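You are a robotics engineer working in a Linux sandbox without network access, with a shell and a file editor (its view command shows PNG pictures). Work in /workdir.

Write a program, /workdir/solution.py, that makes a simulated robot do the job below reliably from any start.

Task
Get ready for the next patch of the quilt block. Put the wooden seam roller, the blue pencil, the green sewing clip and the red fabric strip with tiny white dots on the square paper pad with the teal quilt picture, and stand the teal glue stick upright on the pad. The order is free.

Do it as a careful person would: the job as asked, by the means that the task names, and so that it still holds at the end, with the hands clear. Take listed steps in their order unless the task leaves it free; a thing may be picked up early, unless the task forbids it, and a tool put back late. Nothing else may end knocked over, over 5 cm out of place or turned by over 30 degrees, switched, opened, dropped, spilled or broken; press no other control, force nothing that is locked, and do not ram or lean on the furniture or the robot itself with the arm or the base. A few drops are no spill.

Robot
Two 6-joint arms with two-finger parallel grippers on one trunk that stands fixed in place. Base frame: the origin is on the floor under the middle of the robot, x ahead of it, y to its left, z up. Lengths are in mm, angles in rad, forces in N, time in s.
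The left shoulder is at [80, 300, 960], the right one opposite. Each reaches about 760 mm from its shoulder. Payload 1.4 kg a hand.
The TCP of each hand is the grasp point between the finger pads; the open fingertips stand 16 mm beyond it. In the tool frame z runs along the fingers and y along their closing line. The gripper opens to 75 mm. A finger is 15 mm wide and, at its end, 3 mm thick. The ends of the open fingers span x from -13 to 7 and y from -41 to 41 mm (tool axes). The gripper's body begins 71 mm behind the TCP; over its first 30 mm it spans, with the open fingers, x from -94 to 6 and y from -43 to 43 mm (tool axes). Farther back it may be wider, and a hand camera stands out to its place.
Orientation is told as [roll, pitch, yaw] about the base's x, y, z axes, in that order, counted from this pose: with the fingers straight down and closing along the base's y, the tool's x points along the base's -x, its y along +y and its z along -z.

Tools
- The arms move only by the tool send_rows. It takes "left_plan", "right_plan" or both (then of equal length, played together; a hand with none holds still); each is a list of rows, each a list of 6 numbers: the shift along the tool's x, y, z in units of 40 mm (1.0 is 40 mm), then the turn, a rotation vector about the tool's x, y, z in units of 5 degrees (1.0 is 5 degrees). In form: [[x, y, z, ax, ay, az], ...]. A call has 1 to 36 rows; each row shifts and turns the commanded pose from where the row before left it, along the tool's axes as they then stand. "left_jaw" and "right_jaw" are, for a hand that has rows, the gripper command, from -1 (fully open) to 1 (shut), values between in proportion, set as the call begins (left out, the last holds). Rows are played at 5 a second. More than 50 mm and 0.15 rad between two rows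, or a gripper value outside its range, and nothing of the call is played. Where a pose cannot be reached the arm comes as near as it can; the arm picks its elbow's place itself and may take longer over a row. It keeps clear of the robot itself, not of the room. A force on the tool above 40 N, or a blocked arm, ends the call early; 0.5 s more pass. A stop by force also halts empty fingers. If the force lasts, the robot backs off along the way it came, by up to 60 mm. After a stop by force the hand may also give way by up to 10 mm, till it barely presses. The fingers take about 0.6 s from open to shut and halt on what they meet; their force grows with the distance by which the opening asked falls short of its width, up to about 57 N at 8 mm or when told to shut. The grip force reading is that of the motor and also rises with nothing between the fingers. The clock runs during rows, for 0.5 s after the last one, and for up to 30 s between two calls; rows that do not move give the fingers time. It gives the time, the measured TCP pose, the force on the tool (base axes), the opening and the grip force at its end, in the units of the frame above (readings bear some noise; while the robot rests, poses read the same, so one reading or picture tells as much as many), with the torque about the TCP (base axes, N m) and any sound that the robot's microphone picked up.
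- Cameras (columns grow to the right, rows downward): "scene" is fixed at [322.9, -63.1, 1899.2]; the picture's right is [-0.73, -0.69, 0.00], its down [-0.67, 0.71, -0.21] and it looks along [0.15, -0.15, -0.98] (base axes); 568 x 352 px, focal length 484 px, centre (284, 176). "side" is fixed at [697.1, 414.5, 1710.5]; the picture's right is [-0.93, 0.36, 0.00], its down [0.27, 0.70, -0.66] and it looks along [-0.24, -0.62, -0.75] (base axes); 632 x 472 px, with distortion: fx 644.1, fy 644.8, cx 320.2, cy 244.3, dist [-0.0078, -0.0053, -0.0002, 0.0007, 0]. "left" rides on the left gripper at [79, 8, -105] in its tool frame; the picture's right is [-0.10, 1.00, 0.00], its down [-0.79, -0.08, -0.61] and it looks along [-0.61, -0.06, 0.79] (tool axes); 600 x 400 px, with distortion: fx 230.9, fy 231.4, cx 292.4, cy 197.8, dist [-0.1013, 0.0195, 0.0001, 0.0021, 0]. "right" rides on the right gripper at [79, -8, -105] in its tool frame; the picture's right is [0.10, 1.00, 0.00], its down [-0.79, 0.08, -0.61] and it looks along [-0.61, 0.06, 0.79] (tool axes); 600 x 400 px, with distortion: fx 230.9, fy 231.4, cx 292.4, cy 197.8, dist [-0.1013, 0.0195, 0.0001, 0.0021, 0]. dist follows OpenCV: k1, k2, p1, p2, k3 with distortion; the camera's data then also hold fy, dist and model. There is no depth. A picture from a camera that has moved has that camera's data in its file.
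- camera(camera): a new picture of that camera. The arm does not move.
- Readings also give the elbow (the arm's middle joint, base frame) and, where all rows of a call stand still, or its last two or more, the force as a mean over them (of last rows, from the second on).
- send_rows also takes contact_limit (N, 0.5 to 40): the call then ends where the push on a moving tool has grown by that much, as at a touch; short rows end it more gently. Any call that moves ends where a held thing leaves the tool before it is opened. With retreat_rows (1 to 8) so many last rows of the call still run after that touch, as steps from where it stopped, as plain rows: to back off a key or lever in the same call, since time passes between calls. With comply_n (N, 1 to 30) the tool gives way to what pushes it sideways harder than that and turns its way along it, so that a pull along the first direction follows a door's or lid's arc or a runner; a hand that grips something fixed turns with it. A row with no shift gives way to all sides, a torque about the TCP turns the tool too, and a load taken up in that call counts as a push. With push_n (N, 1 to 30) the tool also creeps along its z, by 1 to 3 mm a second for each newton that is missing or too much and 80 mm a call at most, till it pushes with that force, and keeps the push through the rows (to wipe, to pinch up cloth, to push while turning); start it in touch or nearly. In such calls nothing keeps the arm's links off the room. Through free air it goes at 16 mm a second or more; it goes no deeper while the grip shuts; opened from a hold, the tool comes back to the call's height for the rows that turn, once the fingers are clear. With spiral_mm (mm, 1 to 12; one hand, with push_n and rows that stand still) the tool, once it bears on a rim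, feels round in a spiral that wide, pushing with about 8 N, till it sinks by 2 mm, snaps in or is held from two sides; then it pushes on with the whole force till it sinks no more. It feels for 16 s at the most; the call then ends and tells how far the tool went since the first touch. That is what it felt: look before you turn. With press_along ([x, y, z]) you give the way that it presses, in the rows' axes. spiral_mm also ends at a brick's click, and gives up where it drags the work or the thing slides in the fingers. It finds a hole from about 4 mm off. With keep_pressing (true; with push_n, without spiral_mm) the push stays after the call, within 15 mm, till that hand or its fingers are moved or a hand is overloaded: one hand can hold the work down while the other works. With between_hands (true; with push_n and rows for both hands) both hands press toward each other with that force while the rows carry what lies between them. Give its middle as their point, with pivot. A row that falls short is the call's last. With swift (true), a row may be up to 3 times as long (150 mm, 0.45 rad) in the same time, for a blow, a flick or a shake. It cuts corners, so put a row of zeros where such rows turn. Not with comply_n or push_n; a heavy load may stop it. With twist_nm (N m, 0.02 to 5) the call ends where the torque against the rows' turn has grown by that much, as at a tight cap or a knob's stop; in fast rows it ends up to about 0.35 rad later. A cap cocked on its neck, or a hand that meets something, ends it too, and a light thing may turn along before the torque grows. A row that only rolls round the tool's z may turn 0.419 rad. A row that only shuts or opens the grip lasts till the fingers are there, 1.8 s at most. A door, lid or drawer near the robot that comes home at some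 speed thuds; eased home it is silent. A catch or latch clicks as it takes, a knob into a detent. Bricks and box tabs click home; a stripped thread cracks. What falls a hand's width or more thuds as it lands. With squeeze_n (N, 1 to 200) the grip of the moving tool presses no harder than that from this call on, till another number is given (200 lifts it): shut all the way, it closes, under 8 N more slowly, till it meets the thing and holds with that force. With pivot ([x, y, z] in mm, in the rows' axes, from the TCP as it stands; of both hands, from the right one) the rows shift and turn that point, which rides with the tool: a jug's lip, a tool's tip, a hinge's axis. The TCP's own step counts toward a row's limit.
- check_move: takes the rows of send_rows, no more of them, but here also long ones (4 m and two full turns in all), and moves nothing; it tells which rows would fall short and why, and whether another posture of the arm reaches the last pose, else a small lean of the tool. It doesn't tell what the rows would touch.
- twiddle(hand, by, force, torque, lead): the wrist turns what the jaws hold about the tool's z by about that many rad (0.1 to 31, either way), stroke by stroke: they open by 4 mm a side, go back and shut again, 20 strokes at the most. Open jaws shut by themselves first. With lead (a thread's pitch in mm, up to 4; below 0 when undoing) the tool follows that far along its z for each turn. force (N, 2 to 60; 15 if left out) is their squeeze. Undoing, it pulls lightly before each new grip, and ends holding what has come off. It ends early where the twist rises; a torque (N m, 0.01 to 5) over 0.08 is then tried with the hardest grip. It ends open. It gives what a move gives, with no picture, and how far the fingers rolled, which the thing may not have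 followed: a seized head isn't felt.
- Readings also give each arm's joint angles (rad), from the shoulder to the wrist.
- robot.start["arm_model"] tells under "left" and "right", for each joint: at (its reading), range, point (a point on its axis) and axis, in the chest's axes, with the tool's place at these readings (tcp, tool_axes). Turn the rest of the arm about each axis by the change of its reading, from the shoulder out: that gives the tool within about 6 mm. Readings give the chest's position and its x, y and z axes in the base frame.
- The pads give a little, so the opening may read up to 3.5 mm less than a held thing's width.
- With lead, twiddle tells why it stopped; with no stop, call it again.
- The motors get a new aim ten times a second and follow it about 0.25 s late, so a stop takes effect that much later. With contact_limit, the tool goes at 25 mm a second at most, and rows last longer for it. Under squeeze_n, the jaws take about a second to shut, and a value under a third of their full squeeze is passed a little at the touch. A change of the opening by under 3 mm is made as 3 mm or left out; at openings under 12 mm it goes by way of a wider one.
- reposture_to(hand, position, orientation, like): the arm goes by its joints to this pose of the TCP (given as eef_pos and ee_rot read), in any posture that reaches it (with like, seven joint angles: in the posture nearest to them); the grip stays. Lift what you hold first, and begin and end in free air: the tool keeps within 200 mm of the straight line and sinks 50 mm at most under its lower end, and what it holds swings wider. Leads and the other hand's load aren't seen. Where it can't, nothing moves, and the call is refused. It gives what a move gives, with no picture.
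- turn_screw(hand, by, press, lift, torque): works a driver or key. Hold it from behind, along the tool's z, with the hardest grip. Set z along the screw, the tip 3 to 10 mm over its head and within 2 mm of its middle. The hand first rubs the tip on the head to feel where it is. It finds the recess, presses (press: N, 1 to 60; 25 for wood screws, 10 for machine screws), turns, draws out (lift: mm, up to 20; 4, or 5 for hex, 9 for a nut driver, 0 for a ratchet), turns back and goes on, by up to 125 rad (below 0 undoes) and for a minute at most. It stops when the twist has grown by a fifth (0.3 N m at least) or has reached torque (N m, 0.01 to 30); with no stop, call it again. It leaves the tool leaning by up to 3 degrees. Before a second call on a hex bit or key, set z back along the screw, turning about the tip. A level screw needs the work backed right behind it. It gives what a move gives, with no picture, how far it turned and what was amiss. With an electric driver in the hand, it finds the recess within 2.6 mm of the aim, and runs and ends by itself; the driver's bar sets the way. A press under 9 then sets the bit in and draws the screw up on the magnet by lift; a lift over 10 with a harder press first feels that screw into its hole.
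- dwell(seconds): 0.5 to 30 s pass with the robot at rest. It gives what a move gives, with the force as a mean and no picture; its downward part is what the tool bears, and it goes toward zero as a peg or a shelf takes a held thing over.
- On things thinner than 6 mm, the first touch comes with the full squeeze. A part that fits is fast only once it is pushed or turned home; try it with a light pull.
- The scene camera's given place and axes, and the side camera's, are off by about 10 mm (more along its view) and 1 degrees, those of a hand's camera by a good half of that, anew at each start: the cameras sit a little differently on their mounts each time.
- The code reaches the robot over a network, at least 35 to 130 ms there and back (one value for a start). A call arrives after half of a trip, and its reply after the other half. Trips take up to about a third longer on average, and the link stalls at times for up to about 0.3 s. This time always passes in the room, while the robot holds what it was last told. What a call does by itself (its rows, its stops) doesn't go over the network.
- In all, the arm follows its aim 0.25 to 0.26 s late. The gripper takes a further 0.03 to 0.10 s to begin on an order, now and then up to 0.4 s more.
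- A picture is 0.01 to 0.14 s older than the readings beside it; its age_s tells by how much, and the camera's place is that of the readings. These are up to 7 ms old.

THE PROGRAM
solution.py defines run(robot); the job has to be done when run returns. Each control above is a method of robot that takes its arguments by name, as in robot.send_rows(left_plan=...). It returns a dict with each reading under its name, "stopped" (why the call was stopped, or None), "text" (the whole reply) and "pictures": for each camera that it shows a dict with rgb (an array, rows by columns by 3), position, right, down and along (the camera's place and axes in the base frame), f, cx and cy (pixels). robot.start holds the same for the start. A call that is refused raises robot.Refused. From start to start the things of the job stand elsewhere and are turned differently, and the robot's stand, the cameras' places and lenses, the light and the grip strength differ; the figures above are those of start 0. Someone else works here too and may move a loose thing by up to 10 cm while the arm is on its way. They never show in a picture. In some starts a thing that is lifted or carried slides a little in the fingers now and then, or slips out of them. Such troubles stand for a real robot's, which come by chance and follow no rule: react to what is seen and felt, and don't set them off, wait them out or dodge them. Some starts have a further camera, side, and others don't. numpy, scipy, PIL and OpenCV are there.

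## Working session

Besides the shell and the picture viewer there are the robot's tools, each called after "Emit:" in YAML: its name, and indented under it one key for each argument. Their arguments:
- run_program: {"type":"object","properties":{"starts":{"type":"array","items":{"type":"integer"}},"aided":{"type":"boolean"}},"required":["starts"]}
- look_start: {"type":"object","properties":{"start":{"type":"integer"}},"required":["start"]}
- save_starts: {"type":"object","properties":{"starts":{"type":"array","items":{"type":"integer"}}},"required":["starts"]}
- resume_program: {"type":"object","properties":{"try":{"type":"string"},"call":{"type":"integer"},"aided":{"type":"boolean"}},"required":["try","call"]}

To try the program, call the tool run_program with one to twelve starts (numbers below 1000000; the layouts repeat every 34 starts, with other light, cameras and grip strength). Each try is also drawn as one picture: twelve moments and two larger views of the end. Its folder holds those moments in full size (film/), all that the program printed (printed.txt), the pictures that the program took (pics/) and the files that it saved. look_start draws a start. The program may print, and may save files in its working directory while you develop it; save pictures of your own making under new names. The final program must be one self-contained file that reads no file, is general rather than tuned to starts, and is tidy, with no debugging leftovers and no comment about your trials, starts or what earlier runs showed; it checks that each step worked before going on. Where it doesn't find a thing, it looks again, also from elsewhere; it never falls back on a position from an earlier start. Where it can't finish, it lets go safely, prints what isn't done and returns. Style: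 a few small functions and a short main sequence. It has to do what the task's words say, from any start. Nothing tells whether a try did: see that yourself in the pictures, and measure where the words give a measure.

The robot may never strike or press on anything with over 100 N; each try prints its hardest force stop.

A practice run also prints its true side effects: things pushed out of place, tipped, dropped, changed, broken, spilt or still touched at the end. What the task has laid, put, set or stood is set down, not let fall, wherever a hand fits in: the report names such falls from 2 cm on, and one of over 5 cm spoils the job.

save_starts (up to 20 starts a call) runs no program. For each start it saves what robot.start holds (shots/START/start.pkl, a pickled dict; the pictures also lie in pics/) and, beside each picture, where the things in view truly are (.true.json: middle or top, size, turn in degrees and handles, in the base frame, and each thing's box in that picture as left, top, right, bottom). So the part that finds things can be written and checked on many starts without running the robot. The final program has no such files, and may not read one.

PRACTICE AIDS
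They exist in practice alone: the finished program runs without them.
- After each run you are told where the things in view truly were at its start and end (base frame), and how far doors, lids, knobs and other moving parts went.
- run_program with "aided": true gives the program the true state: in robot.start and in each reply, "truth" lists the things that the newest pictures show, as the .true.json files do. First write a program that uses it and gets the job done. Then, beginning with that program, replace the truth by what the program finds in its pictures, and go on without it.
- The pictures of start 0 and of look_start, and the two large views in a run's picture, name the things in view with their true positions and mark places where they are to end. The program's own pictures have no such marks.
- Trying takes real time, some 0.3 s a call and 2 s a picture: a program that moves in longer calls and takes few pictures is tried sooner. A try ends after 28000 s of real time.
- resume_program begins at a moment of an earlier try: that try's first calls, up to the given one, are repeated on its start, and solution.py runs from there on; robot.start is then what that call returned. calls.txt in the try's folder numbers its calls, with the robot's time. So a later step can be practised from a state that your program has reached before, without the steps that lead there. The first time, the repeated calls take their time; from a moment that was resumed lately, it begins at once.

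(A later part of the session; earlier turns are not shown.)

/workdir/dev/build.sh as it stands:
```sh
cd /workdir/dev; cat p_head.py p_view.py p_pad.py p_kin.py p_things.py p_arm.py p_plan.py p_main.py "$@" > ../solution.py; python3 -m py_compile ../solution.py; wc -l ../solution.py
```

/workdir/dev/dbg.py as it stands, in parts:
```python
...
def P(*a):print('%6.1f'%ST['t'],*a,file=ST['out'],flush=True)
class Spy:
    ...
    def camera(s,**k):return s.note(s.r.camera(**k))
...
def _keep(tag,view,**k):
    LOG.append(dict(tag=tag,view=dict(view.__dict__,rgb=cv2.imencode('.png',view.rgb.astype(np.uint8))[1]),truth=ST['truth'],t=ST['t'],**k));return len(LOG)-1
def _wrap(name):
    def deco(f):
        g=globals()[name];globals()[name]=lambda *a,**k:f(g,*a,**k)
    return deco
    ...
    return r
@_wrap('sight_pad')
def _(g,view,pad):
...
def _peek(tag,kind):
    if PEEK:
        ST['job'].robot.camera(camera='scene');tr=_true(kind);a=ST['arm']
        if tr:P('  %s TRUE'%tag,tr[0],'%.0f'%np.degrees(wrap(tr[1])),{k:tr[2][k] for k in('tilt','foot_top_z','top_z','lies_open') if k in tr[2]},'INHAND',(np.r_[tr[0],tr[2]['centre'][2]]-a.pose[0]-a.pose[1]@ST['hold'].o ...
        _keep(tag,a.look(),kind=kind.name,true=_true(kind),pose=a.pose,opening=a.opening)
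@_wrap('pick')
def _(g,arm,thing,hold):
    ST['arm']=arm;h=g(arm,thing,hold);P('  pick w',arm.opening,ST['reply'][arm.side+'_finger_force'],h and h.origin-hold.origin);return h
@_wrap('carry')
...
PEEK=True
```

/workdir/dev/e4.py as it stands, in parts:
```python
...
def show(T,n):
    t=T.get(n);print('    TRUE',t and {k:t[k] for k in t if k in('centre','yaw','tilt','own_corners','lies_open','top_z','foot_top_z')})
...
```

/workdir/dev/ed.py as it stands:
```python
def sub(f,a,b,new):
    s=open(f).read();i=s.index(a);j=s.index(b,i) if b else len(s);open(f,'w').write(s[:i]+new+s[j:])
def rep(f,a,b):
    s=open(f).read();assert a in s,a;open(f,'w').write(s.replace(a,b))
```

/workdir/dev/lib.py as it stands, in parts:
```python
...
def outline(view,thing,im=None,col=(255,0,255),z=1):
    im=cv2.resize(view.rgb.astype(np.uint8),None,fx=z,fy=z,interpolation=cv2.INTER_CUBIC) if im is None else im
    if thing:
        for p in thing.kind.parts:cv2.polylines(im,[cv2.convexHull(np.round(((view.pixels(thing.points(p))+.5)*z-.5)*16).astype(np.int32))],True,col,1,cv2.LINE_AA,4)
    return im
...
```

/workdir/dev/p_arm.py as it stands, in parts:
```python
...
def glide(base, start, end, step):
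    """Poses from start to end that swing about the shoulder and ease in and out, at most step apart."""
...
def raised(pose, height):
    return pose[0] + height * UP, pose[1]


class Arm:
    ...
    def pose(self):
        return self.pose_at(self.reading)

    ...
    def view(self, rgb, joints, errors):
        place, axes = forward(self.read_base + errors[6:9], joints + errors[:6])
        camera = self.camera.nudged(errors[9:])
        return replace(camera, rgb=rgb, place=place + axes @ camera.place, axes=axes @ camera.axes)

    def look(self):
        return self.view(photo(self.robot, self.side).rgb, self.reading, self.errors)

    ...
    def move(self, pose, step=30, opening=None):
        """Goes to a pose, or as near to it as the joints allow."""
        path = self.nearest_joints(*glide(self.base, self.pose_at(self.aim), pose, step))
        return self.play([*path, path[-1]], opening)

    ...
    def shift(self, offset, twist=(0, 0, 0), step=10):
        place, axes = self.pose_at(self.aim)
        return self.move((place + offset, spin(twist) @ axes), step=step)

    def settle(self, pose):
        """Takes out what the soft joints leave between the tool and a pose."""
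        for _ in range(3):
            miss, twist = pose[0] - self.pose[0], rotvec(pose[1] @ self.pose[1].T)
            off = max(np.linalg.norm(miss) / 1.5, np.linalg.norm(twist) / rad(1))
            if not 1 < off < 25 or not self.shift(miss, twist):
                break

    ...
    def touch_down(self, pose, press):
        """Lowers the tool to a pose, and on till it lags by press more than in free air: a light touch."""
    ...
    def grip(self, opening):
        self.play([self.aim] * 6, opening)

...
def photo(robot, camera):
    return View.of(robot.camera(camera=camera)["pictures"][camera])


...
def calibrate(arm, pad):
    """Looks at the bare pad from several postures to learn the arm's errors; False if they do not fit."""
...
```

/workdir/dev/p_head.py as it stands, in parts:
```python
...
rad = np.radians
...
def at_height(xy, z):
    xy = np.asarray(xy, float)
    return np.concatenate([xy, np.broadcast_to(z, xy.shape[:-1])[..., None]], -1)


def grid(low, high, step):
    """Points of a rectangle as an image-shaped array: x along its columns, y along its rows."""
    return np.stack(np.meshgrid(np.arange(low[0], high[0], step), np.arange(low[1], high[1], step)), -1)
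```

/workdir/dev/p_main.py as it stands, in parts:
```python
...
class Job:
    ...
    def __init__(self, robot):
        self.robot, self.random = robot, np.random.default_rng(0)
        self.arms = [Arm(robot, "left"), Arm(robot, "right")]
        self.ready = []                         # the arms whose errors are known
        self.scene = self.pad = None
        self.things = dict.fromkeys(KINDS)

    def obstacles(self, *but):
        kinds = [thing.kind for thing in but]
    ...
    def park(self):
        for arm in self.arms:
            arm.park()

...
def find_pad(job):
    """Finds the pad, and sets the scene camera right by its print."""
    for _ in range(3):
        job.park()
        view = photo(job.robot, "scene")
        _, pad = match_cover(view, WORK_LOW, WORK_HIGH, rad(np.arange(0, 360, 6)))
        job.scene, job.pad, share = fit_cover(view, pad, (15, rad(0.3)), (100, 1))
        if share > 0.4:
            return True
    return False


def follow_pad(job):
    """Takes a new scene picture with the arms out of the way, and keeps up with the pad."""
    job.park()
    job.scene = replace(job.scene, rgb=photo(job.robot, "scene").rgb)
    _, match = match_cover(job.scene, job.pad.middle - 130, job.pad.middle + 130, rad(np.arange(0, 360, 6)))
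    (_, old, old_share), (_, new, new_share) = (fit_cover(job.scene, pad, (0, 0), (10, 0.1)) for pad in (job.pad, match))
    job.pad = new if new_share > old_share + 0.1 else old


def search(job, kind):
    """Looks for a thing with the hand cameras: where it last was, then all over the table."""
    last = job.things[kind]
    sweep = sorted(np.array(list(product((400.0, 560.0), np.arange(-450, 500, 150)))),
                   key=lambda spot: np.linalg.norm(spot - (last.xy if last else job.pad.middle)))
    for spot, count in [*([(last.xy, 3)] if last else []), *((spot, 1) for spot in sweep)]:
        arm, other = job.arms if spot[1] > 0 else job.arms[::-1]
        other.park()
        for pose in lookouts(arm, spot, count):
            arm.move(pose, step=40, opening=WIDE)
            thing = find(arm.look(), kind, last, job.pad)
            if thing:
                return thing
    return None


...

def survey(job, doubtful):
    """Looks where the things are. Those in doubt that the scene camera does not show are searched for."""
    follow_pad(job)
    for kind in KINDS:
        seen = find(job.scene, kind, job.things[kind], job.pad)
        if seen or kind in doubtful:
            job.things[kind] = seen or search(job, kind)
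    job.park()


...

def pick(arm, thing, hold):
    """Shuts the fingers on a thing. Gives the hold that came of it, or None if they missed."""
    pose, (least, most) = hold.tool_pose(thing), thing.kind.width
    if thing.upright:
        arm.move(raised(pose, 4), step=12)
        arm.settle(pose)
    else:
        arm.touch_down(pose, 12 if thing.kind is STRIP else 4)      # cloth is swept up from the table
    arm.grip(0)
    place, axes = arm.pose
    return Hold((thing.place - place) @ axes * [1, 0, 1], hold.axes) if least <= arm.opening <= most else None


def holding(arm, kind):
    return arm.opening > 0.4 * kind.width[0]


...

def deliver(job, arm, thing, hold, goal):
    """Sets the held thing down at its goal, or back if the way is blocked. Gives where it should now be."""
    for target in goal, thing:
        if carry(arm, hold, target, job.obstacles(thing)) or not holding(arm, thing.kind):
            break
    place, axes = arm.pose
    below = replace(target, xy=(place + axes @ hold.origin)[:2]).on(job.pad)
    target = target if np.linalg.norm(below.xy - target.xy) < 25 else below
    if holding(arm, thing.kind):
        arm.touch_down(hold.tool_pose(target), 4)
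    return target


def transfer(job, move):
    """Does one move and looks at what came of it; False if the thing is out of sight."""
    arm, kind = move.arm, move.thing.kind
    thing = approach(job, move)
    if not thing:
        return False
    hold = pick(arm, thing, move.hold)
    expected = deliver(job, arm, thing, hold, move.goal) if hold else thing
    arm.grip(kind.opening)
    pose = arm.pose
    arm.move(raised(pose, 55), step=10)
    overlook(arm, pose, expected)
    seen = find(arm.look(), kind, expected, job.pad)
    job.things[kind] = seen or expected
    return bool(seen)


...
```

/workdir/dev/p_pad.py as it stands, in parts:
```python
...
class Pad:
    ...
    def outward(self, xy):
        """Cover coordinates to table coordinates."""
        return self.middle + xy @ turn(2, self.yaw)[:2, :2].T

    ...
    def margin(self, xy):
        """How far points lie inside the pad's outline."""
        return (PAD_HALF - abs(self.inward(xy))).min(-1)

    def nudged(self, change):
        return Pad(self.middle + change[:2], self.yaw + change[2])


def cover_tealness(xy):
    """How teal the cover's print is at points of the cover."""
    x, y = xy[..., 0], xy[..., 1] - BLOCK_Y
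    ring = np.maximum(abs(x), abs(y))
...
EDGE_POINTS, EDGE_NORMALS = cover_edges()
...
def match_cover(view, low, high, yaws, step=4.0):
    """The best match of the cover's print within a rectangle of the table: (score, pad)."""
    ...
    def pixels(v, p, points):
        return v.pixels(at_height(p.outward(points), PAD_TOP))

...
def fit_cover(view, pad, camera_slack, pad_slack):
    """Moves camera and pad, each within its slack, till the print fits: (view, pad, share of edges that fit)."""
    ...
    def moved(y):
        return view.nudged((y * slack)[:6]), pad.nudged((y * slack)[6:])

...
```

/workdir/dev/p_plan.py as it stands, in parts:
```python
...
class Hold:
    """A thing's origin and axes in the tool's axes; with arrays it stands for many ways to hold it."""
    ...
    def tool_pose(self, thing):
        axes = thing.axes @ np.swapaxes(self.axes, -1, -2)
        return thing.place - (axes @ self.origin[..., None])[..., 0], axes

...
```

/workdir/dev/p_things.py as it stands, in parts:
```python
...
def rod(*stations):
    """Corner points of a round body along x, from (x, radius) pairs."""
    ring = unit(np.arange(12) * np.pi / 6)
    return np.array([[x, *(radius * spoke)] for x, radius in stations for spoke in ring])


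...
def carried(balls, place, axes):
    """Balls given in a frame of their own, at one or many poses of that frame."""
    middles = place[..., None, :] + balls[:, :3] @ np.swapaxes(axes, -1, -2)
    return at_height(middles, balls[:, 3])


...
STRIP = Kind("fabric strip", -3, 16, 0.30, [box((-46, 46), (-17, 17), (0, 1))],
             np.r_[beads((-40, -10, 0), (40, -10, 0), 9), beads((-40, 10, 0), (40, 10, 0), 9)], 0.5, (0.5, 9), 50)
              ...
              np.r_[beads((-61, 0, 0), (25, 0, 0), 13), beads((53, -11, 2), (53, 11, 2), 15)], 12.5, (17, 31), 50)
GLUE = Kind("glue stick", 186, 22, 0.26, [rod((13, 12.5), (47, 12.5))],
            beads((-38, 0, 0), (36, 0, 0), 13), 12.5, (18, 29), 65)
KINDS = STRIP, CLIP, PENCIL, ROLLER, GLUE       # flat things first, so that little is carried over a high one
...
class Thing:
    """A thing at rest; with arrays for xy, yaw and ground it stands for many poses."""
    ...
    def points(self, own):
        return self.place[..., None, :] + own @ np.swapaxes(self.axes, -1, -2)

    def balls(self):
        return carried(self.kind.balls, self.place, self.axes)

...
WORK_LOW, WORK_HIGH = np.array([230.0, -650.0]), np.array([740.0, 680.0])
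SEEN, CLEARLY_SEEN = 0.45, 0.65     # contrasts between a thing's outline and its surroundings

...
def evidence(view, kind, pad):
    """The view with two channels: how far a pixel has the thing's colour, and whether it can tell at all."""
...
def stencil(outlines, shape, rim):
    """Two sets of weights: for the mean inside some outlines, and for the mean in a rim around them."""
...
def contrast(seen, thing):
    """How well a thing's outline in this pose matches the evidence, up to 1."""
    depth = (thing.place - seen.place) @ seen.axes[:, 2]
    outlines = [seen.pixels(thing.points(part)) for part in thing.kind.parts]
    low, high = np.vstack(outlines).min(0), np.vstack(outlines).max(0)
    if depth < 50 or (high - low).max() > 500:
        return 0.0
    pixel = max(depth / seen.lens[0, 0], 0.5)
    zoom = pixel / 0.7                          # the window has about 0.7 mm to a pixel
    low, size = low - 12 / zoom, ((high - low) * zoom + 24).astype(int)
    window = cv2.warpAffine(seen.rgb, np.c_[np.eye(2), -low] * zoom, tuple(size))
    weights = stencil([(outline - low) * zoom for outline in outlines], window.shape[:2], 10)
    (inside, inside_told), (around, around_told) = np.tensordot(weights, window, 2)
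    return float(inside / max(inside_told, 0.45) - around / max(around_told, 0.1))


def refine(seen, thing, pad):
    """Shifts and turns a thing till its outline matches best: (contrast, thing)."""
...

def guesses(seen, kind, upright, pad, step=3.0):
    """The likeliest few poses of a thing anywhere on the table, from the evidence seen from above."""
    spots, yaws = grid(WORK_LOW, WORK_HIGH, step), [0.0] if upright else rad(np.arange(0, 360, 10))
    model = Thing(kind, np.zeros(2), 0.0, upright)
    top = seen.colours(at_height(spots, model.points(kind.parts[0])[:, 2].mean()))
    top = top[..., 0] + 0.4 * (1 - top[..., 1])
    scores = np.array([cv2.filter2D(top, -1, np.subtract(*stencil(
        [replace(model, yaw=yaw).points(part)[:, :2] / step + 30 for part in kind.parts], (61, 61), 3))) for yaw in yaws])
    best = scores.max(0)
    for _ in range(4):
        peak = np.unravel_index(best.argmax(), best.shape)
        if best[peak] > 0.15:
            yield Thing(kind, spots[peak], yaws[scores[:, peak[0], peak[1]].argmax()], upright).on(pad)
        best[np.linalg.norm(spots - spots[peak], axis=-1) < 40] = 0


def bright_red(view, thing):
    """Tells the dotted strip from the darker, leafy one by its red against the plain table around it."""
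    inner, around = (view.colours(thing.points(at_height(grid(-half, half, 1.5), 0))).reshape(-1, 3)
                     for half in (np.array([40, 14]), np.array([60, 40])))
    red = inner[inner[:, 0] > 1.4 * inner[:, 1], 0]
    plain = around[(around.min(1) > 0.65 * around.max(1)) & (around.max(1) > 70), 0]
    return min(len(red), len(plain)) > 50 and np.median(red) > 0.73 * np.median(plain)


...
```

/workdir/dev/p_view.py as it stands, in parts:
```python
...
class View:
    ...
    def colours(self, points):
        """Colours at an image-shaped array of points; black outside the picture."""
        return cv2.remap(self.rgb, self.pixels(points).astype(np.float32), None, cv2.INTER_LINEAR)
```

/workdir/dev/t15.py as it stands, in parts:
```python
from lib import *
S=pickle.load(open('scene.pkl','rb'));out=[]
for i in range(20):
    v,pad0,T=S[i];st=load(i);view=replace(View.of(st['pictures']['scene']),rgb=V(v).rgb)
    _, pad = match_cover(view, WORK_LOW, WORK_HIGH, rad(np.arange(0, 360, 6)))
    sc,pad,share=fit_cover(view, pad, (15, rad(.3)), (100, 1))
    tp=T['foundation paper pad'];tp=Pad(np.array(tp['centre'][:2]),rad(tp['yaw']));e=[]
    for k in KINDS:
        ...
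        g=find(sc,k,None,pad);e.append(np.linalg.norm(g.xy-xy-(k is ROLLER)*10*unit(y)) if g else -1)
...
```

View /workdir/dev/z.png

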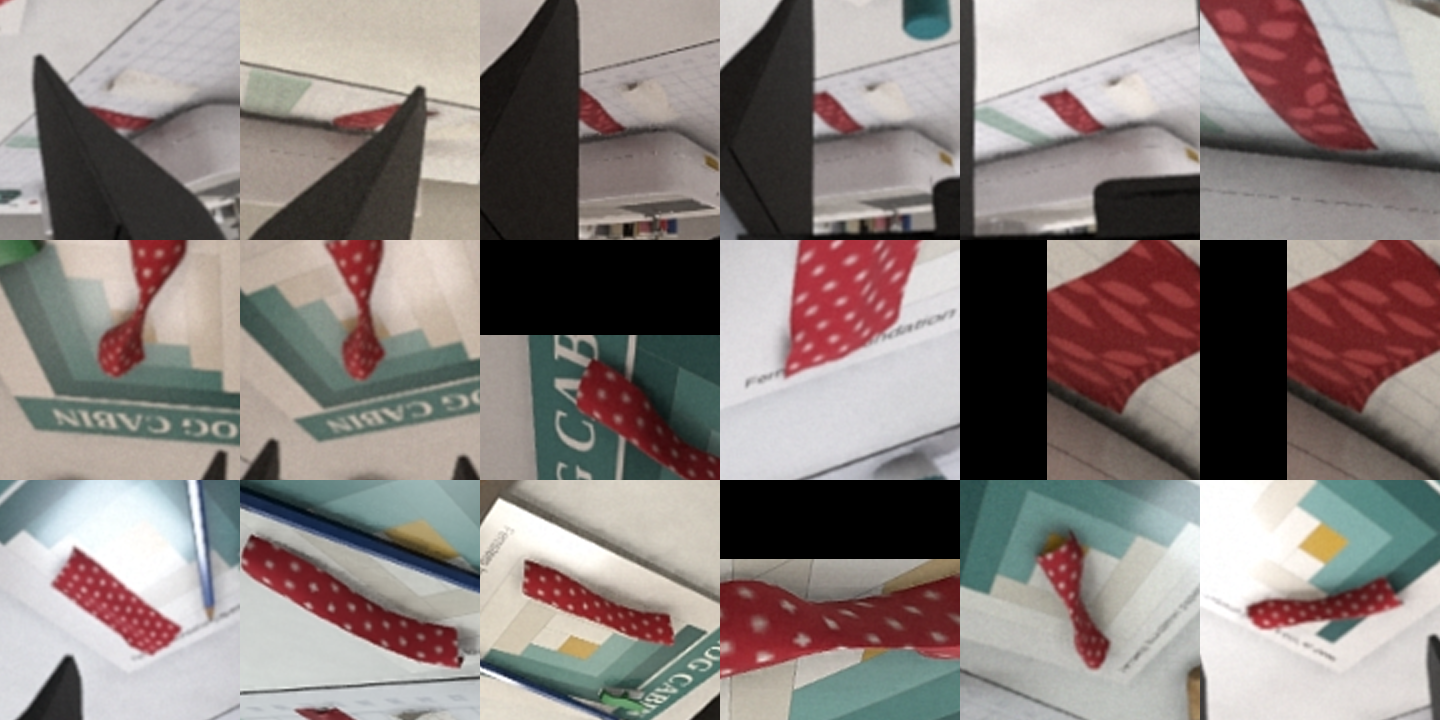

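```bash
cd /workdir/dev;  export OMP_NUM_THREADS=1 OPENBLAS_NUM_THREADS=1; python3 - <<'E'
from ed import *
f='p_things.py'
rep(f,'[rod((13, 12.5), (47, 12.5))],','[rod((13, 12.5), (47, 12.5)), rod((-35, 12), (-31, 12))],')
rep(f,'''    def balls(self):
        return carried(''','''    def parts(self):
        """Corner points of the coloured parts that show from above."""
        return [self.points(part) for part in self.kind.parts[:1 if self.upright else None]]

    def balls(self):
        return carried(''')
rep(f,'outlines = [seen.pixels(thing.points(part)) for part in thing.kind.parts]','outlines = [seen.pixels(part) for part in thing.parts()]')
sub(f,'def guesses(','    best = scores.max(0)','''def guesses(seen, kind, upright, pad, step=3.0):
    """The likeliest few poses of a thing anywhere on the table, from the evidence seen from above."""
    spots, yaws = grid(WORK_LOW, WORK_HIGH, step), [0.0] if upright else rad(np.arange(0, 360, 10))
    models = [Thing(kind, np.zeros(2), yaw, upright).parts() for yaw in yaws]
    stencils = [stencil([part[:, :2] / step + 30 for part in parts], (61, 61), 3) for parts in models]
    top = seen.colours(at_height(spots, models[0][0][:, 2].mean()))
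    top = top[..., 0] + 0.4 * (1 - top[..., 1])
    scores = np.array([cv2.filter2D(top, -1, inner - outer) for inner, outer in stencils])
''')
rep(f,'SEEN, CLEARLY_SEEN = 0.45, 0.65     # contrasts between a thing\'s outline and its surroundings',
 'FAINT, SEEN, CLEAR = 0.33, 0.45, 0.65       # contrasts between a thing\'s outline and its surroundings')
sub(f,'def bright_red(',None,'''def dotted(view, strip, pad):
    """Tells the dotted strip from the darker, leafy one by its red against the plain table around it."""
    inner, around = (view.colours(strip.points(at_height(grid(-half, half, 1.5), 0))).reshape(-1, 3)
                     for half in (np.array([40, 14]), np.array([60, 40])))
    red = inner[inner[:, 0] > 1.4 * inner[:, 1], 0]
    plain = around[(around.min(1) > 0.65 * around.max(1)) & (around.max(1) > 70), 0]
    bright = min(len(red), len(plain)) > 50 and np.median(red) > 0.73 * np.median(plain)
    return pad.margin(strip.xy) > 0 or (bright and strip.xy[0] < WORK_HIGH[0] - 45)


def find(view, kind, last, pad):
    """A thing in a picture, near its last pose or else anywhere; None if it does not show."""
    seen, found = evidence(view, kind, pad), []
    if last:
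        score, thing = refine(seen, last, pad)
        if score > (FAINT if kind is STRIP else SEEN) and np.linalg.norm(thing.xy - last.xy) < 25:
            return thing
    for upright in {False, kind is GLUE}:
        found += [refine(seen, guess, pad) for guess in guesses(seen, kind, upright, pad)]
    found = [(score + 0.1 * thing.upright, thing) for score, thing in found
             if (score > FAINT and dotted(view, thing, pad) if kind is STRIP else score > CLEAR)]
    return max(found, key=itemgetter(0))[1] if found else None


''')
f='p_pad.py'
rep(f,'''        return Pad(self.middle + change[:2], self.yaw + change[2])
''','''        return Pad(self.middle + change[:2], self.yaw + change[2])

    def apart(self, other):
        """How far the print lies from that of the pad in another pose."""
        return np.linalg.norm(self.outward(EDGE_POINTS) - other.outward(EDGE_POINTS), axis=1).max()
''')
f='p_main.py'
rep(f,'''        self.things = dict.fromkeys(KINDS)
''','''        self.things = dict.fromkeys(KINDS)
        self.missed = set()                     # the kinds of things that the fingers have shut beside
''')
sub(f,'def follow_pad(','def search(','''def pad_now(job):
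    """Takes a new scene picture, and gives the pad as it lies there."""
    job.scene = replace(job.scene, rgb=photo(job.robot, "scene").rgb)
    _, match = match_cover(job.scene, job.pad.middle - 130, job.pad.middle + 130, rad(np.arange(0, 360, 6)))
    _, old, old_share = fit_cover(job.scene, job.pad, (0, 0), (10, 0.1))
    _, new, new_share = fit_cover(job.scene, match, (0, 0), (10, 0.1))
    return new if new_share > old_share + 0.1 else old


def follow_pad(job):
    """Keeps up with the pad, with the arms out of the way. Gives how far it has moved."""
    job.park()
    old, job.pad = job.pad, pad_now(job)
    return job.pad.apart(old)


''')
sub(f,'        for _ in range(3):\n            pad = job.pad','def survey(','''        for _ in range(3):
            fits = calibrate(arm, job.pad)
            if follow_pad(job) < 4 and fits:
                job.ready.append(arm)
                break
            arm.errors[:] = 0


''')
rep(f,'''    follow_pad(job)
    for kind in KINDS:
        seen = find(job.scene, kind, job.things[kind], job.pad)
        if seen or kind in doubtful:''','''    shifted = follow_pad(job) > 20
    for kind in KINDS:
        seen = find(job.scene, kind, job.things[kind], job.pad)
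        if seen or shifted or kind in doubtful:''')
sub(f,'def pick(','def holding(','''def pick(job, arm, thing, hold):
    """Shuts the fingers on a thing. Gives the hold that came of it, or None if they missed."""
    pose, (least, most) = hold.tool_pose(thing), thing.kind.width
    if thing.upright:
        arm.move(raised(pose, 4), step=12)
        arm.settle(pose)
    elif thing.kind is STRIP:
        if STRIP not in job.missed:             # a pinch on its face creases it less than one from beyond its edges
            arm.grip(32)
        arm.touch_down(pose, 12)
    else:
        arm.touch_down(pose, 4)
    arm.grip(0)
    if not least <= arm.opening <= most:
        job.missed.add(thing.kind)
        return None
    place, axes = arm.pose
    return Hold((thing.place - place) @ axes * [1, 0, 1], hold.axes)


''')
sub(f,'def deliver(','    place, axes = arm.pose\n    below','''def deliver(job, arm, thing, hold, goal):
    """Sets the held thing down at its goal; or back, if the way is blocked or the pad has gone. Gives its new pose."""
    target, obstacles = goal, job.obstacles(thing)
    if not (carry(arm, hold, goal, obstacles) and pad_now(job).apart(job.pad) < 15) and holding(arm, thing.kind):
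        target = thing
        carry(arm, hold, thing, obstacles)
''')
rep(f,'hold = pick(arm, thing, move.hold)','hold = pick(job, arm, thing, move.hold)')
rep(f,'    arm.grip(kind.opening)\n','    arm.grip(min(kind.opening, arm.opening + 28))\n')
f='dbg.py'
rep(f,'''def _(g,arm,thing,hold):
    ST['arm']=arm;h=g(arm,thing,hold);''','''def _(g,job,arm,thing,hold):
    ST['arm']=arm;h=g(job,arm,thing,hold);''')
rep(f,'''    if PEEK:
        ST['job'].robot.camera(camera='scene');tr''','''    if PEEK:
        a=ST['arm'];v=a.look();tr''')
rep(f,"_keep(tag,a.look(),","_keep(tag,v,")
rep(f,"@_wrap('sight_pad')","""@_wrap('pad_now')
def _(g,job):
    r=g(job)
    if r.apart(job.pad)>6:P('  PAD now',r.middle-job.pad.middle,'%.0f'%r.apart(job.pad))
    return r
@_wrap('sight_pad')""")
E
sed -i 's/for p in thing.kind.parts:cv2.polylines(im,\[cv2.convexHull(np.round(((view.pixels(thing.points(p))/for p in thing.parts():cv2.polylines(im,[cv2.convexHull(np.round(((view.pixels(p)/' lib.py
python3 t15.py | tail -5
cat > f1.py <<'E'

# fault injection: the glue stick is let go while tilted, on its first carry
_carry=carry
def carry(arm,hold,goal,obstacles):
    if goal.kind is GLUE and not ST.get('dropped'):
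        ST['dropped']=True;start,end=arm.pose,hold.tool_pose(goal)
        rng=np.random.default_rng(int(abs(start[0][1])*10));s=rng.choice([.45,1.])
        arm.move(raised(start,38),8)
        p,R=glide(arm.base,raised(start,38),raised(end,32),5);i=int(s*(len(p)-1))
        arm.move((p[i],R[i]),18);arm.shift(np.zeros(3),R[i][:,1]*rad(-28));arm.grip(60);arm.grip(0) if 0 else None
        arm.move(raised(arm.pose,60),10);arm.grip(0);P('DROPPED at',s,p[i]);_peek('dropped',GLUE)
        return False
    return _carry(arm,hold,goal,obstacles)
E
sh build.sh dbg.py f1.py
```

```text
15 0.86 [-8.   6.7] -0.1 [2. 1. 6. 1. 2.]
16 0.86 [6.  4.8] -0.6 [2. 2. 5. 1. 2.]
17 0.86 [ 1.7 -7.7] 1.1 [2. 2. 4. 2. 2.]
18 0.79 [-21.8 -14.7] 0.2 [1. 1. 6. 1. 1.]
19 0.74 [-9.6 14.6] 1.3 [ 2.  2. -1.  2.  2.]
1233 ../solution.py
```

Emit:
run_program:
  starts: [5,2,16,19,7,0]
  aided: true

```text
start 5: the program ran to its end; ended at 444 s after 208 calls; force stops 0; side effects: none; picture: runs/013_start5/film.png
truly, at the start (base frame, mm): dotted fabric strip middle [589.0, -276.0, 902.0], its own corners [[540.0, -252.0, 900.0], [546.0, -288.0, 900.0], [638.0, -298.0, 900.0], [632.0, -261.0, 900.0]], 100% lying open; foundation paper pad middle [485.0, -123.0, 903.0], turned -11.0 degrees; seam roller middle [530.0, 149.0, 911.0], turned 24.0 degrees; pencil middle [586.0, -359.0, 905.0], turned 41.0 degrees; sewing clip middle [429.0, -362.0, 904.0], turned 138.0 degrees; glue stick middle [660.0, -130.0, 942.0], turned -90.0 degrees; green clip jaw middle [428.0, -361.0, 908.0], turned to -0.0 degrees (shut 0.0, open 36.0); seam roller wheel middle [586.0, 174.0, 915.0], turned to 9.5 degrees (shut 0.0, open 360.0); iron cord middle [669.0, 365.0, 921.0]; glue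 stick cap middle [660.0, -130.0, 982.0], turned -90.0 degrees; pale dotted fabric strip middle [733.0, -267.0, 903.0], its own corners [[680.0, -233.0, 903.0], [678.0, -270.0, 903.0], [787.0, -298.0, 903.0], [788.0, -261.0, 903.0]], 100% lying open; pale flowered fabric strip middle [735.0, -271.0, 904.0], its own corners [[678.0, -244.0, 904.0], [681.0, -281.0, 903.0], [792.0, -295.0, 903.0], [789.0, -258.0, 903.0]], 100% lying open; dark striped fabric strip middle [733.0, -351.0, 903.0], its own corners [[666.0, -317.0, 903.0], [665.0, -354.0, 903.0], [800.0, -382.0, 904.0], [801.0, -345.0, 904.0]], 100% lying open; plain fabric strip middle [736.0, -275.0, 905.0], its own corners [[678.0, -251.0, 907.0], [682.0, -286.0, 903.0], [794.0, -298.0, 903.0], [790.0, -261.0, 904.0]], 100% lying open; dark leafy fabric strip middle [734.0, -356.0, 905.0], its own corners [[668.0, -321.0, 904.0], [666.0, -357.0, 903.0], [800.0, -388.0, 903.0], [802.0, -352.0, 905.0]], 100% lying open; seam allowance ruler middle [723.0, -445.0, 904.0], turned -4.0 degrees
truly, at the end (base frame, mm): dotted fabric strip middle [501.0, -204.0, 913.0], its own corners [[451.0, -195.0, 923.0], [462.0, -188.0, 910.0], [552.0, -204.0, 909.0], [542.0, -203.0, 918.0]], 63% lying open; foundation paper pad middle [485.0, -123.0, 903.0], turned -11.0 degrees; seam roller middle [487.0, -107.0, 918.0], turned -12.0 degrees; pencil middle [492.0, -51.0, 911.0], turned -11.0 degrees; sewing clip middle [443.0, -138.0, 911.0], turned -176.0 degrees; glue stick middle [509.0, -160.0, 947.0], turned -159.0 degrees
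truly, parts that move: green clip jaw turns from 0 (shut) to 36 (open) degrees: -0 at the start, -0 to -0 on the way, -0 at the end; seam roller wheel turns from 0 (shut) to 360 (open) degrees: 9.5 at the start, -3.2 to 13.1 on the way, -3.1 at the end; iron heat dial turns from 0 (shut) to 210 (open) degrees: 0 at the start, 0 to 0 on the way, 0 at the end; thread tension dial turns from -90 (shut) to 90 (open) degrees: -0 at the start, -0 to -0 on the way, -0 at the end; thread take-up lever turns from 0 (shut) to 48 (open) degrees: 0.2 at the start, 0.2 to 0.2 on the way, 0.2 at the end; bobbin cover slides from 0 (shut) to 45 (open) mm: 0 at the start, 0 to 0 on the way, 0 at the end; presser foot slides from 0 (shut) to 9 (open) mm: 8.9 at the start, 8.9 to 8.9 on the way, 8.9 at the end; presser foot lever turns from 0 (shut) to 50 (open) degrees: 49.4 at the start, 49.4 to 49.4 on the way, 49.4 at the end
All five things are on the pad.
sim 444 s, real 302 s

start 2: the program ran to its end; ended at 437 s after 201 calls; force stops 0; side effects: none; picture: runs/013_start2/film.png
truly, at the start (base frame, mm): dotted fabric strip middle [589.0, 124.0, 902.0], its own corners [[540.0, 148.0, 900.0], [546.0, 112.0, 900.0], [638.0, 102.0, 900.0], [632.0, 139.0, 900.0]], 100% lying open; foundation paper pad middle [503.0, 273.0, 903.0], turned -80.0 degrees; seam roller middle [477.0, 435.0, 911.0], turned 169.0 degrees; pencil middle [488.0, 59.0, 904.0], turned -159.0 degrees; sewing clip middle [499.0, 135.0, 904.0], turned 84.0 degrees; glue stick middle [660.0, 270.0, 942.0], turned -90.0 degrees; seam roller wheel middle [417.0, 446.0, 915.0], turned to 9.5 degrees (shut 0.0, open 360.0); green clip jaw middle [499.0, 136.0, 908.0], turned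 to -0.0 degrees (shut 0.0, open 36.0); glue stick cap middle [660.0, 270.0, 982.0], turned -90.0 degrees; spare bobbin middle [678.0, -337.0, 912.0], turned -90.0 degrees; wound bobbin middle [678.0, -373.0, 912.0], turned -90.0 degrees; wound bobbin middle [718.0, -337.0, 912.0], turned -90.0 degrees; bobbin tray middle [720.0, -355.0, 908.0], turned -90.0 degrees; spare bobbin middle [718.0, -373.0, 912.0], turned -90.0 degrees
truly, at the end (base frame, mm): dotted fabric strip middle [547.0, 243.0, 911.0], its own corners [[499.0, 246.0, 907.0], [512.0, 217.0, 907.0], [599.0, 246.0, 907.0], [574.0, 274.0, 907.0]], 93% lying open; foundation paper pad middle [509.0, 260.0, 903.0], turned -78.0 degrees; seam roller middle [488.0, 313.0, 918.0], turned -155.0 degrees; pencil middle [507.0, 283.0, 911.0], turned -153.0 degrees; sewing clip middle [475.0, 228.0, 911.0], turned -178.0 degrees; glue stick middle [463.0, 198.0, 947.0], turned 151.0 degrees; seam roller wheel middle [432.0, 286.0, 922.0], turned to 9.0 degrees (shut 0.0, open 360.0); green clip jaw middle [474.0, 228.0, 915.0], turned to -0.0 degrees (shut 0.0, open 36.0); glue stick cap middle [463.0, 198.0, 987.0], turned 151.0 degrees
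truly, parts that move: seam roller wheel turns from 0 (shut) to 360 (open) degrees: 9.5 at the start, 8.2 to 9.5 on the way, 9 at the end; green clip jaw turns from 0 (shut) to 36 (open) degrees: -0 at the start, -0 to -0 on the way, -0 at the end; iron heat dial turns from 0 (shut) to 210 (open) degrees: 0 at the start, 0 to 0 on the way, 0 at the end; sewing machine power switch turns from -14 (shut) to 14 (open) degrees: 14 at the start, 14 to 14 on the way, 14 at the end; stitch length dial turns from -60 (shut) to 60 (open) degrees: -60 at the start, -60 to -60 on the way, -60 at the end; speed slider slides from 0 (shut) to 40 (open) mm: 0 at the start, 0 to 0 on the way, 0 at the end; thread tension dial turns from -90 (shut) to 90 (open) degrees: -0 at the start, -0 to -0 on the way, -0 at the end; thread take-up lever turns from 0 (shut) to 48 (open) degrees: 0.2 at the start, 0.2 to 0.2 on the way, 0.2 at the end
All five things are on the pad.
sim 437 s, real 299 s

start 16: the program ran to its end; ended at 516 s after 237 calls; force stops 0; side effects: glue stick tipped; picture: runs/013_start16/film.png
truly, at the start (base frame, mm): dotted fabric strip middle [539.0, -176.0, 902.0], its own corners [[490.0, -152.0, 900.0], [496.0, -188.0, 900.0], [588.0, -198.0, 900.0], [582.0, -161.0, 900.0]], 100% lying open; foundation paper pad middle [470.0, -20.0, 903.0], turned -90.0 degrees; seam roller middle [377.0, 123.0, 911.0], turned 162.0 degrees; pencil middle [371.0, -292.0, 904.0], turned -74.0 degrees; sewing clip middle [430.0, -190.0, 904.0], turned 67.0 degrees; glue stick middle [610.0, -30.0, 942.0], turned -90.0 degrees; seam roller wheel middle [319.0, 143.0, 915.0], turned to 9.5 degrees (shut 0.0, open 360.0); green clip jaw middle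 [430.0, -189.0, 908.0], turned to -0.0 degrees (shut 0.0, open 36.0); iron cord middle [619.0, 465.0, 921.0]; glue stick cap middle [610.0, -30.0, 982.0], turned -90.0 degrees; spare bobbin middle [628.0, -637.0, 912.0], turned -90.0 degrees
truly, at the end (base frame, mm): dotted fabric strip middle [465.0, -77.0, 912.0], its own corners [[422.0, -53.0, 919.0], [424.0, -80.0, 908.0], [510.0, -98.0, 907.0], [503.0, -62.0, 907.0]], 91% lying open; foundation paper pad middle [467.0, -19.0, 903.0], turned -90.0 degrees; seam roller middle [490.0, 26.0, 918.0], turned -164.0 degrees; pencil middle [397.0, -26.0, 911.0], turned 89.0 degrees; sewing clip middle [466.0, -18.0, 911.0], turned 14.0 degrees; glue stick middle [505.0, -41.0, 919.0], turned -66.0 degrees; iron cord middle [619.0, 465.0, 921.0]; spare bobbin middle [628.0, -637.0, 912.0], turned -90.0 degrees; wound bobbin middle [628.0, -673.0, 912.0], turned -90.0 degrees; wound bobbin middle [668.0, -637.0, 912.0], turned -90.0 degrees
truly, parts that move: seam roller wheel turns from 0 (shut) to 360 (open) degrees: 9.5 at the start, 7.8 to 9.5 on the way, 8.2 at the end; green clip jaw turns from 0 (shut) to 36 (open) degrees: -0 at the start, -0 to 0.1 on the way, -0 at the end; iron heat dial turns from 0 (shut) to 210 (open) degrees: 0 at the start, 0 to 0 on the way, 0 at the end; thread tension dial turns from -90 (shut) to 90 (open) degrees: -0 at the start, -0 to -0 on the way, -0 at the end; presser foot lever turns from 0 (shut) to 50 (open) degrees: 49.4 at the start, 49.4 to 49.4 on the way, 49.4 at the end; bobbin cover slides from 0 (shut) to 45 (open) mm: 0 at the start, 0 to 0 on the way, 0 at the end; presser foot slides from 0 (shut) to 9 (open) mm: 8.9 at the start, 8.9 to 8.9 on the way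, 8.9 at the end; sewing machine power switch turns from -14 (shut) to 14 (open) degrees: 14 at the start, 14 to 14 on the way, 14 at the end
Not on the pad: glue stick
sim 516 s, real 338 s

start 19: the program ran to its end; ended at 730 s after 359 calls; force stops 0; side effects: glue stick tipped; glue stick was dropped, not set down; glue stick was let fall 5 cm into its place; picture: runs/013_start19/film.png
truly, at the start (base frame, mm): dotted fabric strip middle [539.0, 74.0, 902.0], its own corners [[490.0, 98.0, 900.0], [496.0, 62.0, 900.0], [588.0, 52.0, 900.0], [582.0, 89.0, 900.0]], 100% lying open; foundation paper pad middle [422.0, 229.0, 903.0], turned -170.0 degrees; seam roller middle [400.0, 474.0, 911.0], turned -140.0 degrees; pencil middle [356.0, -95.0, 904.0], turned 38.0 degrees; sewing clip middle [440.0, 33.0, 904.0], turned 67.0 degrees; glue stick middle [610.0, 220.0, 942.0], turned -90.0 degrees; seam roller wheel middle [352.0, 434.0, 915.0], turned to 9.5 degrees (shut 0.0, open 360.0); glue stick cap middle [610.0, 220.0, 982.0], turned -90.0 degrees; green clip jaw middle [440.0, 34.0, 908.0], turned to -0.0 degrees (shut 0.0, open 36.0); wound bobbin middle [628.0, -423.0, 912.0], turned -90.0 degrees; spare bobbin middle [628.0, -387.0, 912.0], turned -90.0 degrees; spare bobbin middle [668.0, -423.0, 912.0], turned -90.0 degrees
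truly, at the end (base frame, mm): dotted fabric strip middle [450.0, 238.0, 910.0], its own corners [[499.0, 253.0, 907.0], [470.0, 275.0, 907.0], [404.0, 215.0, 907.0], [434.0, 199.0, 907.0]], 100% lying open; foundation paper pad middle [424.0, 235.0, 903.0], turned -170.0 degrees; seam roller middle [409.0, 287.0, 918.0], turned -164.0 degrees; pencil middle [429.0, 172.0, 911.0], turned 25.0 degrees; sewing clip middle [368.0, 235.0, 911.0], turned 5.0 degrees; glue stick middle [376.0, 203.0, 964.0], turned -48.0 degrees; seam roller wheel middle [349.0, 270.0, 922.0], turned to 46.2 degrees (shut 0.0, open 360.0); green clip jaw middle [369.0, 235.0, 915.0], turned to -0.0 degrees (shut 0.0, open 36.0); glue stick cap middle [376.0, 203.0, 924.0], turned -49.0 degrees; iron cord middle [619.0, 715.0, 921.0]; wound bobbin middle [628.0, -423.0, 912.0], turned -90.0 degrees
truly, parts that move: seam roller wheel turns from 0 (shut) to 360 (open) degrees: 9.5 at the start, 9.5 to 46.3 on the way, 46.2 at the end; green clip jaw turns from 0 (shut) to 36 (open) degrees: -0 at the start, -0 to -0 on the way, -0 at the end; iron heat dial turns from 0 (shut) to 210 (open) degrees: 0 at the start, 0 to 0 on the way, 0 at the end; iron steam button slides from 0 (shut) to 4 (open) mm: -0 at the start, -0 to -0 on the way, -0 at the end; thread tension dial turns from -90 (shut) to 90 (open) degrees: -0 at the start, -0 to -0 on the way, -0 at the end; thread take-up lever turns from 0 (shut) to 48 (open) degrees: 0.2 at the start, 0.2 to 0.2 on the way, 0.2 at the end; bobbin cover slides from 0 (shut) to 45 (open) mm: 0 at the start, 0 to 0 on the way, 0 at the end; presser foot lever turns from 0 (shut) to 50 (open) degrees: 49.4 at the start, 49.4 to 49.4 on the way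, 49.4 at the end
Not on the pad: glue stick
sim 730 s, real 480 s

start 7: the program ran to its end; ended at 512 s after 206 calls; force stops 0; side effects: glue stick tipped; picture: runs/013_start7/film.png
truly, at the start (base frame, mm): dotted fabric strip middle [539.0, -26.0, 902.0], its own corners [[490.0, -2.0, 900.0], [496.0, -38.0, 900.0], [588.0, -48.0, 900.0], [582.0, -11.0, 900.0]], 100% lying open; foundation paper pad middle [460.0, 117.0, 903.0], turned -13.0 degrees; seam roller middle [476.0, 324.0, 911.0], turned -130.0 degrees; pencil middle [509.0, -227.0, 904.0], turned -144.0 degrees; sewing clip middle [340.0, -87.0, 904.0], turned 159.0 degrees; glue stick middle [610.0, 120.0, 942.0], turned -90.0 degrees; seam roller wheel middle [436.0, 277.0, 915.0], turned to 9.5 degrees (shut 0.0, open 360.0); glue stick cap middle [610.0, 120.0, 982.0], turned -90.0 degrees; green clip jaw middle [339.0, -87.0, 908.0], turned to -0.0 degrees (shut 0.0, open 36.0); spare bobbin middle [628.0, -487.0, 912.0], turned -90.0 degrees; wound bobbin middle [628.0, -523.0, 912.0], turned -90.0 degrees; wound bobbin middle [668.0, -487.0, 912.0], turned -90.0 degrees
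truly, at the end (base frame, mm): dotted fabric strip middle [509.0, 146.0, 911.0], its own corners [[463.0, 167.0, 907.0], [468.0, 133.0, 907.0], [550.0, 124.0, 907.0], [548.0, 161.0, 907.0]], 90% lying open; foundation paper pad middle [466.0, 118.0, 903.0], turned -13.0 degrees; seam roller middle [411.0, 135.0, 918.0], turned 78.0 degrees; pencil middle [460.0, 60.0, 911.0], turned -177.0 degrees; sewing clip middle [513.0, 94.0, 911.0], turned 120.0 degrees; glue stick middle [463.0, 105.0, 928.0], turned -104.0 degrees; iron cord middle [619.0, 615.0, 921.0]; wound bobbin middle [628.0, -523.0, 912.0], turned -90.0 degrees; spare bobbin middle [628.0, -487.0, 912.0], turned -90.0 degrees; seam roller wheel middle [424.0, 196.0, 922.0], turned to 9.5 degrees (shut 0.0, open 360.0)
truly, parts that move: seam roller wheel turns from 0 (shut) to 360 (open) degrees: 9.5 at the start, 8.9 to 9.5 on the way, 9.5 at the end; green clip jaw turns from 0 (shut) to 36 (open) degrees: -0 at the start, -0 to -0 on the way, -0 at the end; iron heat dial turns from 0 (shut) to 210 (open) degrees: 0 at the start, 0 to 0 on the way, 0 at the end; iron steam button slides from 0 (shut) to 4 (open) mm: -0 at the start, -0 to -0 on the way, -0 at the end; iron spray button slides from 0 (shut) to 4 (open) mm: -0 at the start, -0 to -0 on the way, -0 at the end; thread tension dial turns from -90 (shut) to 90 (open) degrees: -0 at the start, -0 to -0 on the way, -0 at the end; presser foot lever turns from 0 (shut) to 50 (open) degrees: 49.4 at the start, 49.4 to 49.4 on the way, 49.4 at the end; bobbin cover slides from 0 (shut) to 45 (open) mm: 0 at the start, 0 to 0 on the way, 0 at the end
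Not on the pad: glue stick
sim 512 s, real 321 s

start 0: the program ran to its end; ended at 622 s after 314 calls; force stops 0; side effects: glue stick tipped; picture: runs/013_start0/film.png
truly, at the start (base frame, mm): dotted fabric strip middle [589.0, -276.0, 902.0], its own corners [[540.0, -252.0, 900.0], [546.0, -288.0, 900.0], [638.0, -298.0, 900.0], [632.0, -261.0, 900.0]], 100% lying open; foundation paper pad middle [520.0, -120.0, 903.0], turned -90.0 degrees; seam roller middle [481.0, 56.0, 911.0], turned -124.0 degrees; pencil middle [487.0, -352.0, 904.0], turned -109.0 degrees; sewing clip middle [382.0, -239.0, 904.0], turned 166.0 degrees; glue stick middle [660.0, -130.0, 942.0], turned -90.0 degrees; green clip jaw middle [381.0, -239.0, 908.0], turned to -0.0 degrees (shut 0.0, open 36.0); seam roller wheel middle [446.0, 5.0, 915.0], turned to 9.5 degrees (shut 0.0, open 360.0); iron cord middle [669.0, 365.0, 921.0]; glue stick cap middle [660.0, -130.0, 982.0], turned -90.0 degrees; pale dotted fabric strip middle [733.0, -267.0, 903.0], its own corners [[680.0, -233.0, 903.0], [678.0, -270.0, 903.0], [787.0, -298.0, 903.0], [788.0, -261.0, 903.0]], 100% lying open; pale flowered fabric strip middle [735.0, -271.0, 904.0], its own corners [[678.0, -244.0, 904.0], [681.0, -281.0, 903.0], [792.0, -295.0, 903.0], [789.0, -258.0, 903.0]], 100% lying open; dark striped fabric strip middle [733.0, -351.0, 903.0], its own corners [[666.0, -317.0, 903.0], [665.0, -354.0, 903.0], [800.0, -382.0, 904.0], [801.0, -345.0, 904.0]], 100% lying open; plain fabric strip middle [736.0, -275.0, 905.0], its own corners [[678.0, -251.0, 907.0], [682.0, -286.0, 903.0], [794.0, -298.0, 903.0], [790.0, -261.0, 904.0]], 100% lying open; dark leafy fabric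 strip middle [734.0, -356.0, 905.0], its own corners [[668.0, -321.0, 904.0], [666.0, -357.0, 903.0], [800.0, -388.0, 903.0], [802.0, -352.0, 905.0]], 100% lying open; seam allowance ruler middle [723.0, -445.0, 904.0], turned -4.0 degrees
truly, at the end (base frame, mm): dotted fabric strip middle [533.0, -111.0, 909.0], its own corners [[479.0, -111.0, 907.0], [499.0, -140.0, 907.0], [585.0, -111.0, 907.0], [565.0, -80.0, 907.0]], 100% lying open; foundation paper pad middle [521.0, -124.0, 903.0], turned -90.0 degrees; seam roller middle [528.0, -174.0, 918.0], turned -180.0 degrees; pencil middle [525.0, -60.0, 911.0], turned 180.0 degrees; sewing clip middle [456.0, -86.0, 911.0], turned -148.0 degrees; glue stick middle [457.0, -117.0, 964.0], turned -93.0 degrees
truly, parts that move: green clip jaw turns from 0 (shut) to 36 (open) degrees: -0 at the start, -0 to -0 on the way, -0 at the end; seam roller wheel turns from 0 (shut) to 360 (open) degrees: 9.5 at the start, 5.9 to 80.8 on the way, 77.6 at the end; iron heat dial turns from 0 (shut) to 210 (open) degrees: 0 at the start, 0 to 0 on the way, 0 at the end; iron steam button slides from 0 (shut) to 4 (open) mm: -0 at the start, -0 to -0 on the way, -0 at the end; thread tension dial turns from -90 (shut) to 90 (open) degrees: -0 at the start, -0 to -0 on the way, -0 at the end; thread take-up lever turns from 0 (shut) to 48 (open) degrees: 0.2 at the start, 0.2 to 0.2 on the way, 0.2 at the end; bobbin cover slides from 0 (shut) to 45 (open) mm: 0 at the start, 0 to 0 on the way, 0 at the end; sewing machine power switch turns from -14 (shut) to 14 (open) degrees: 14 at the start, 14 to 14 on the way, 14 at the end
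Not on the pad: glue stick
sim 622 s, real 417 s
```

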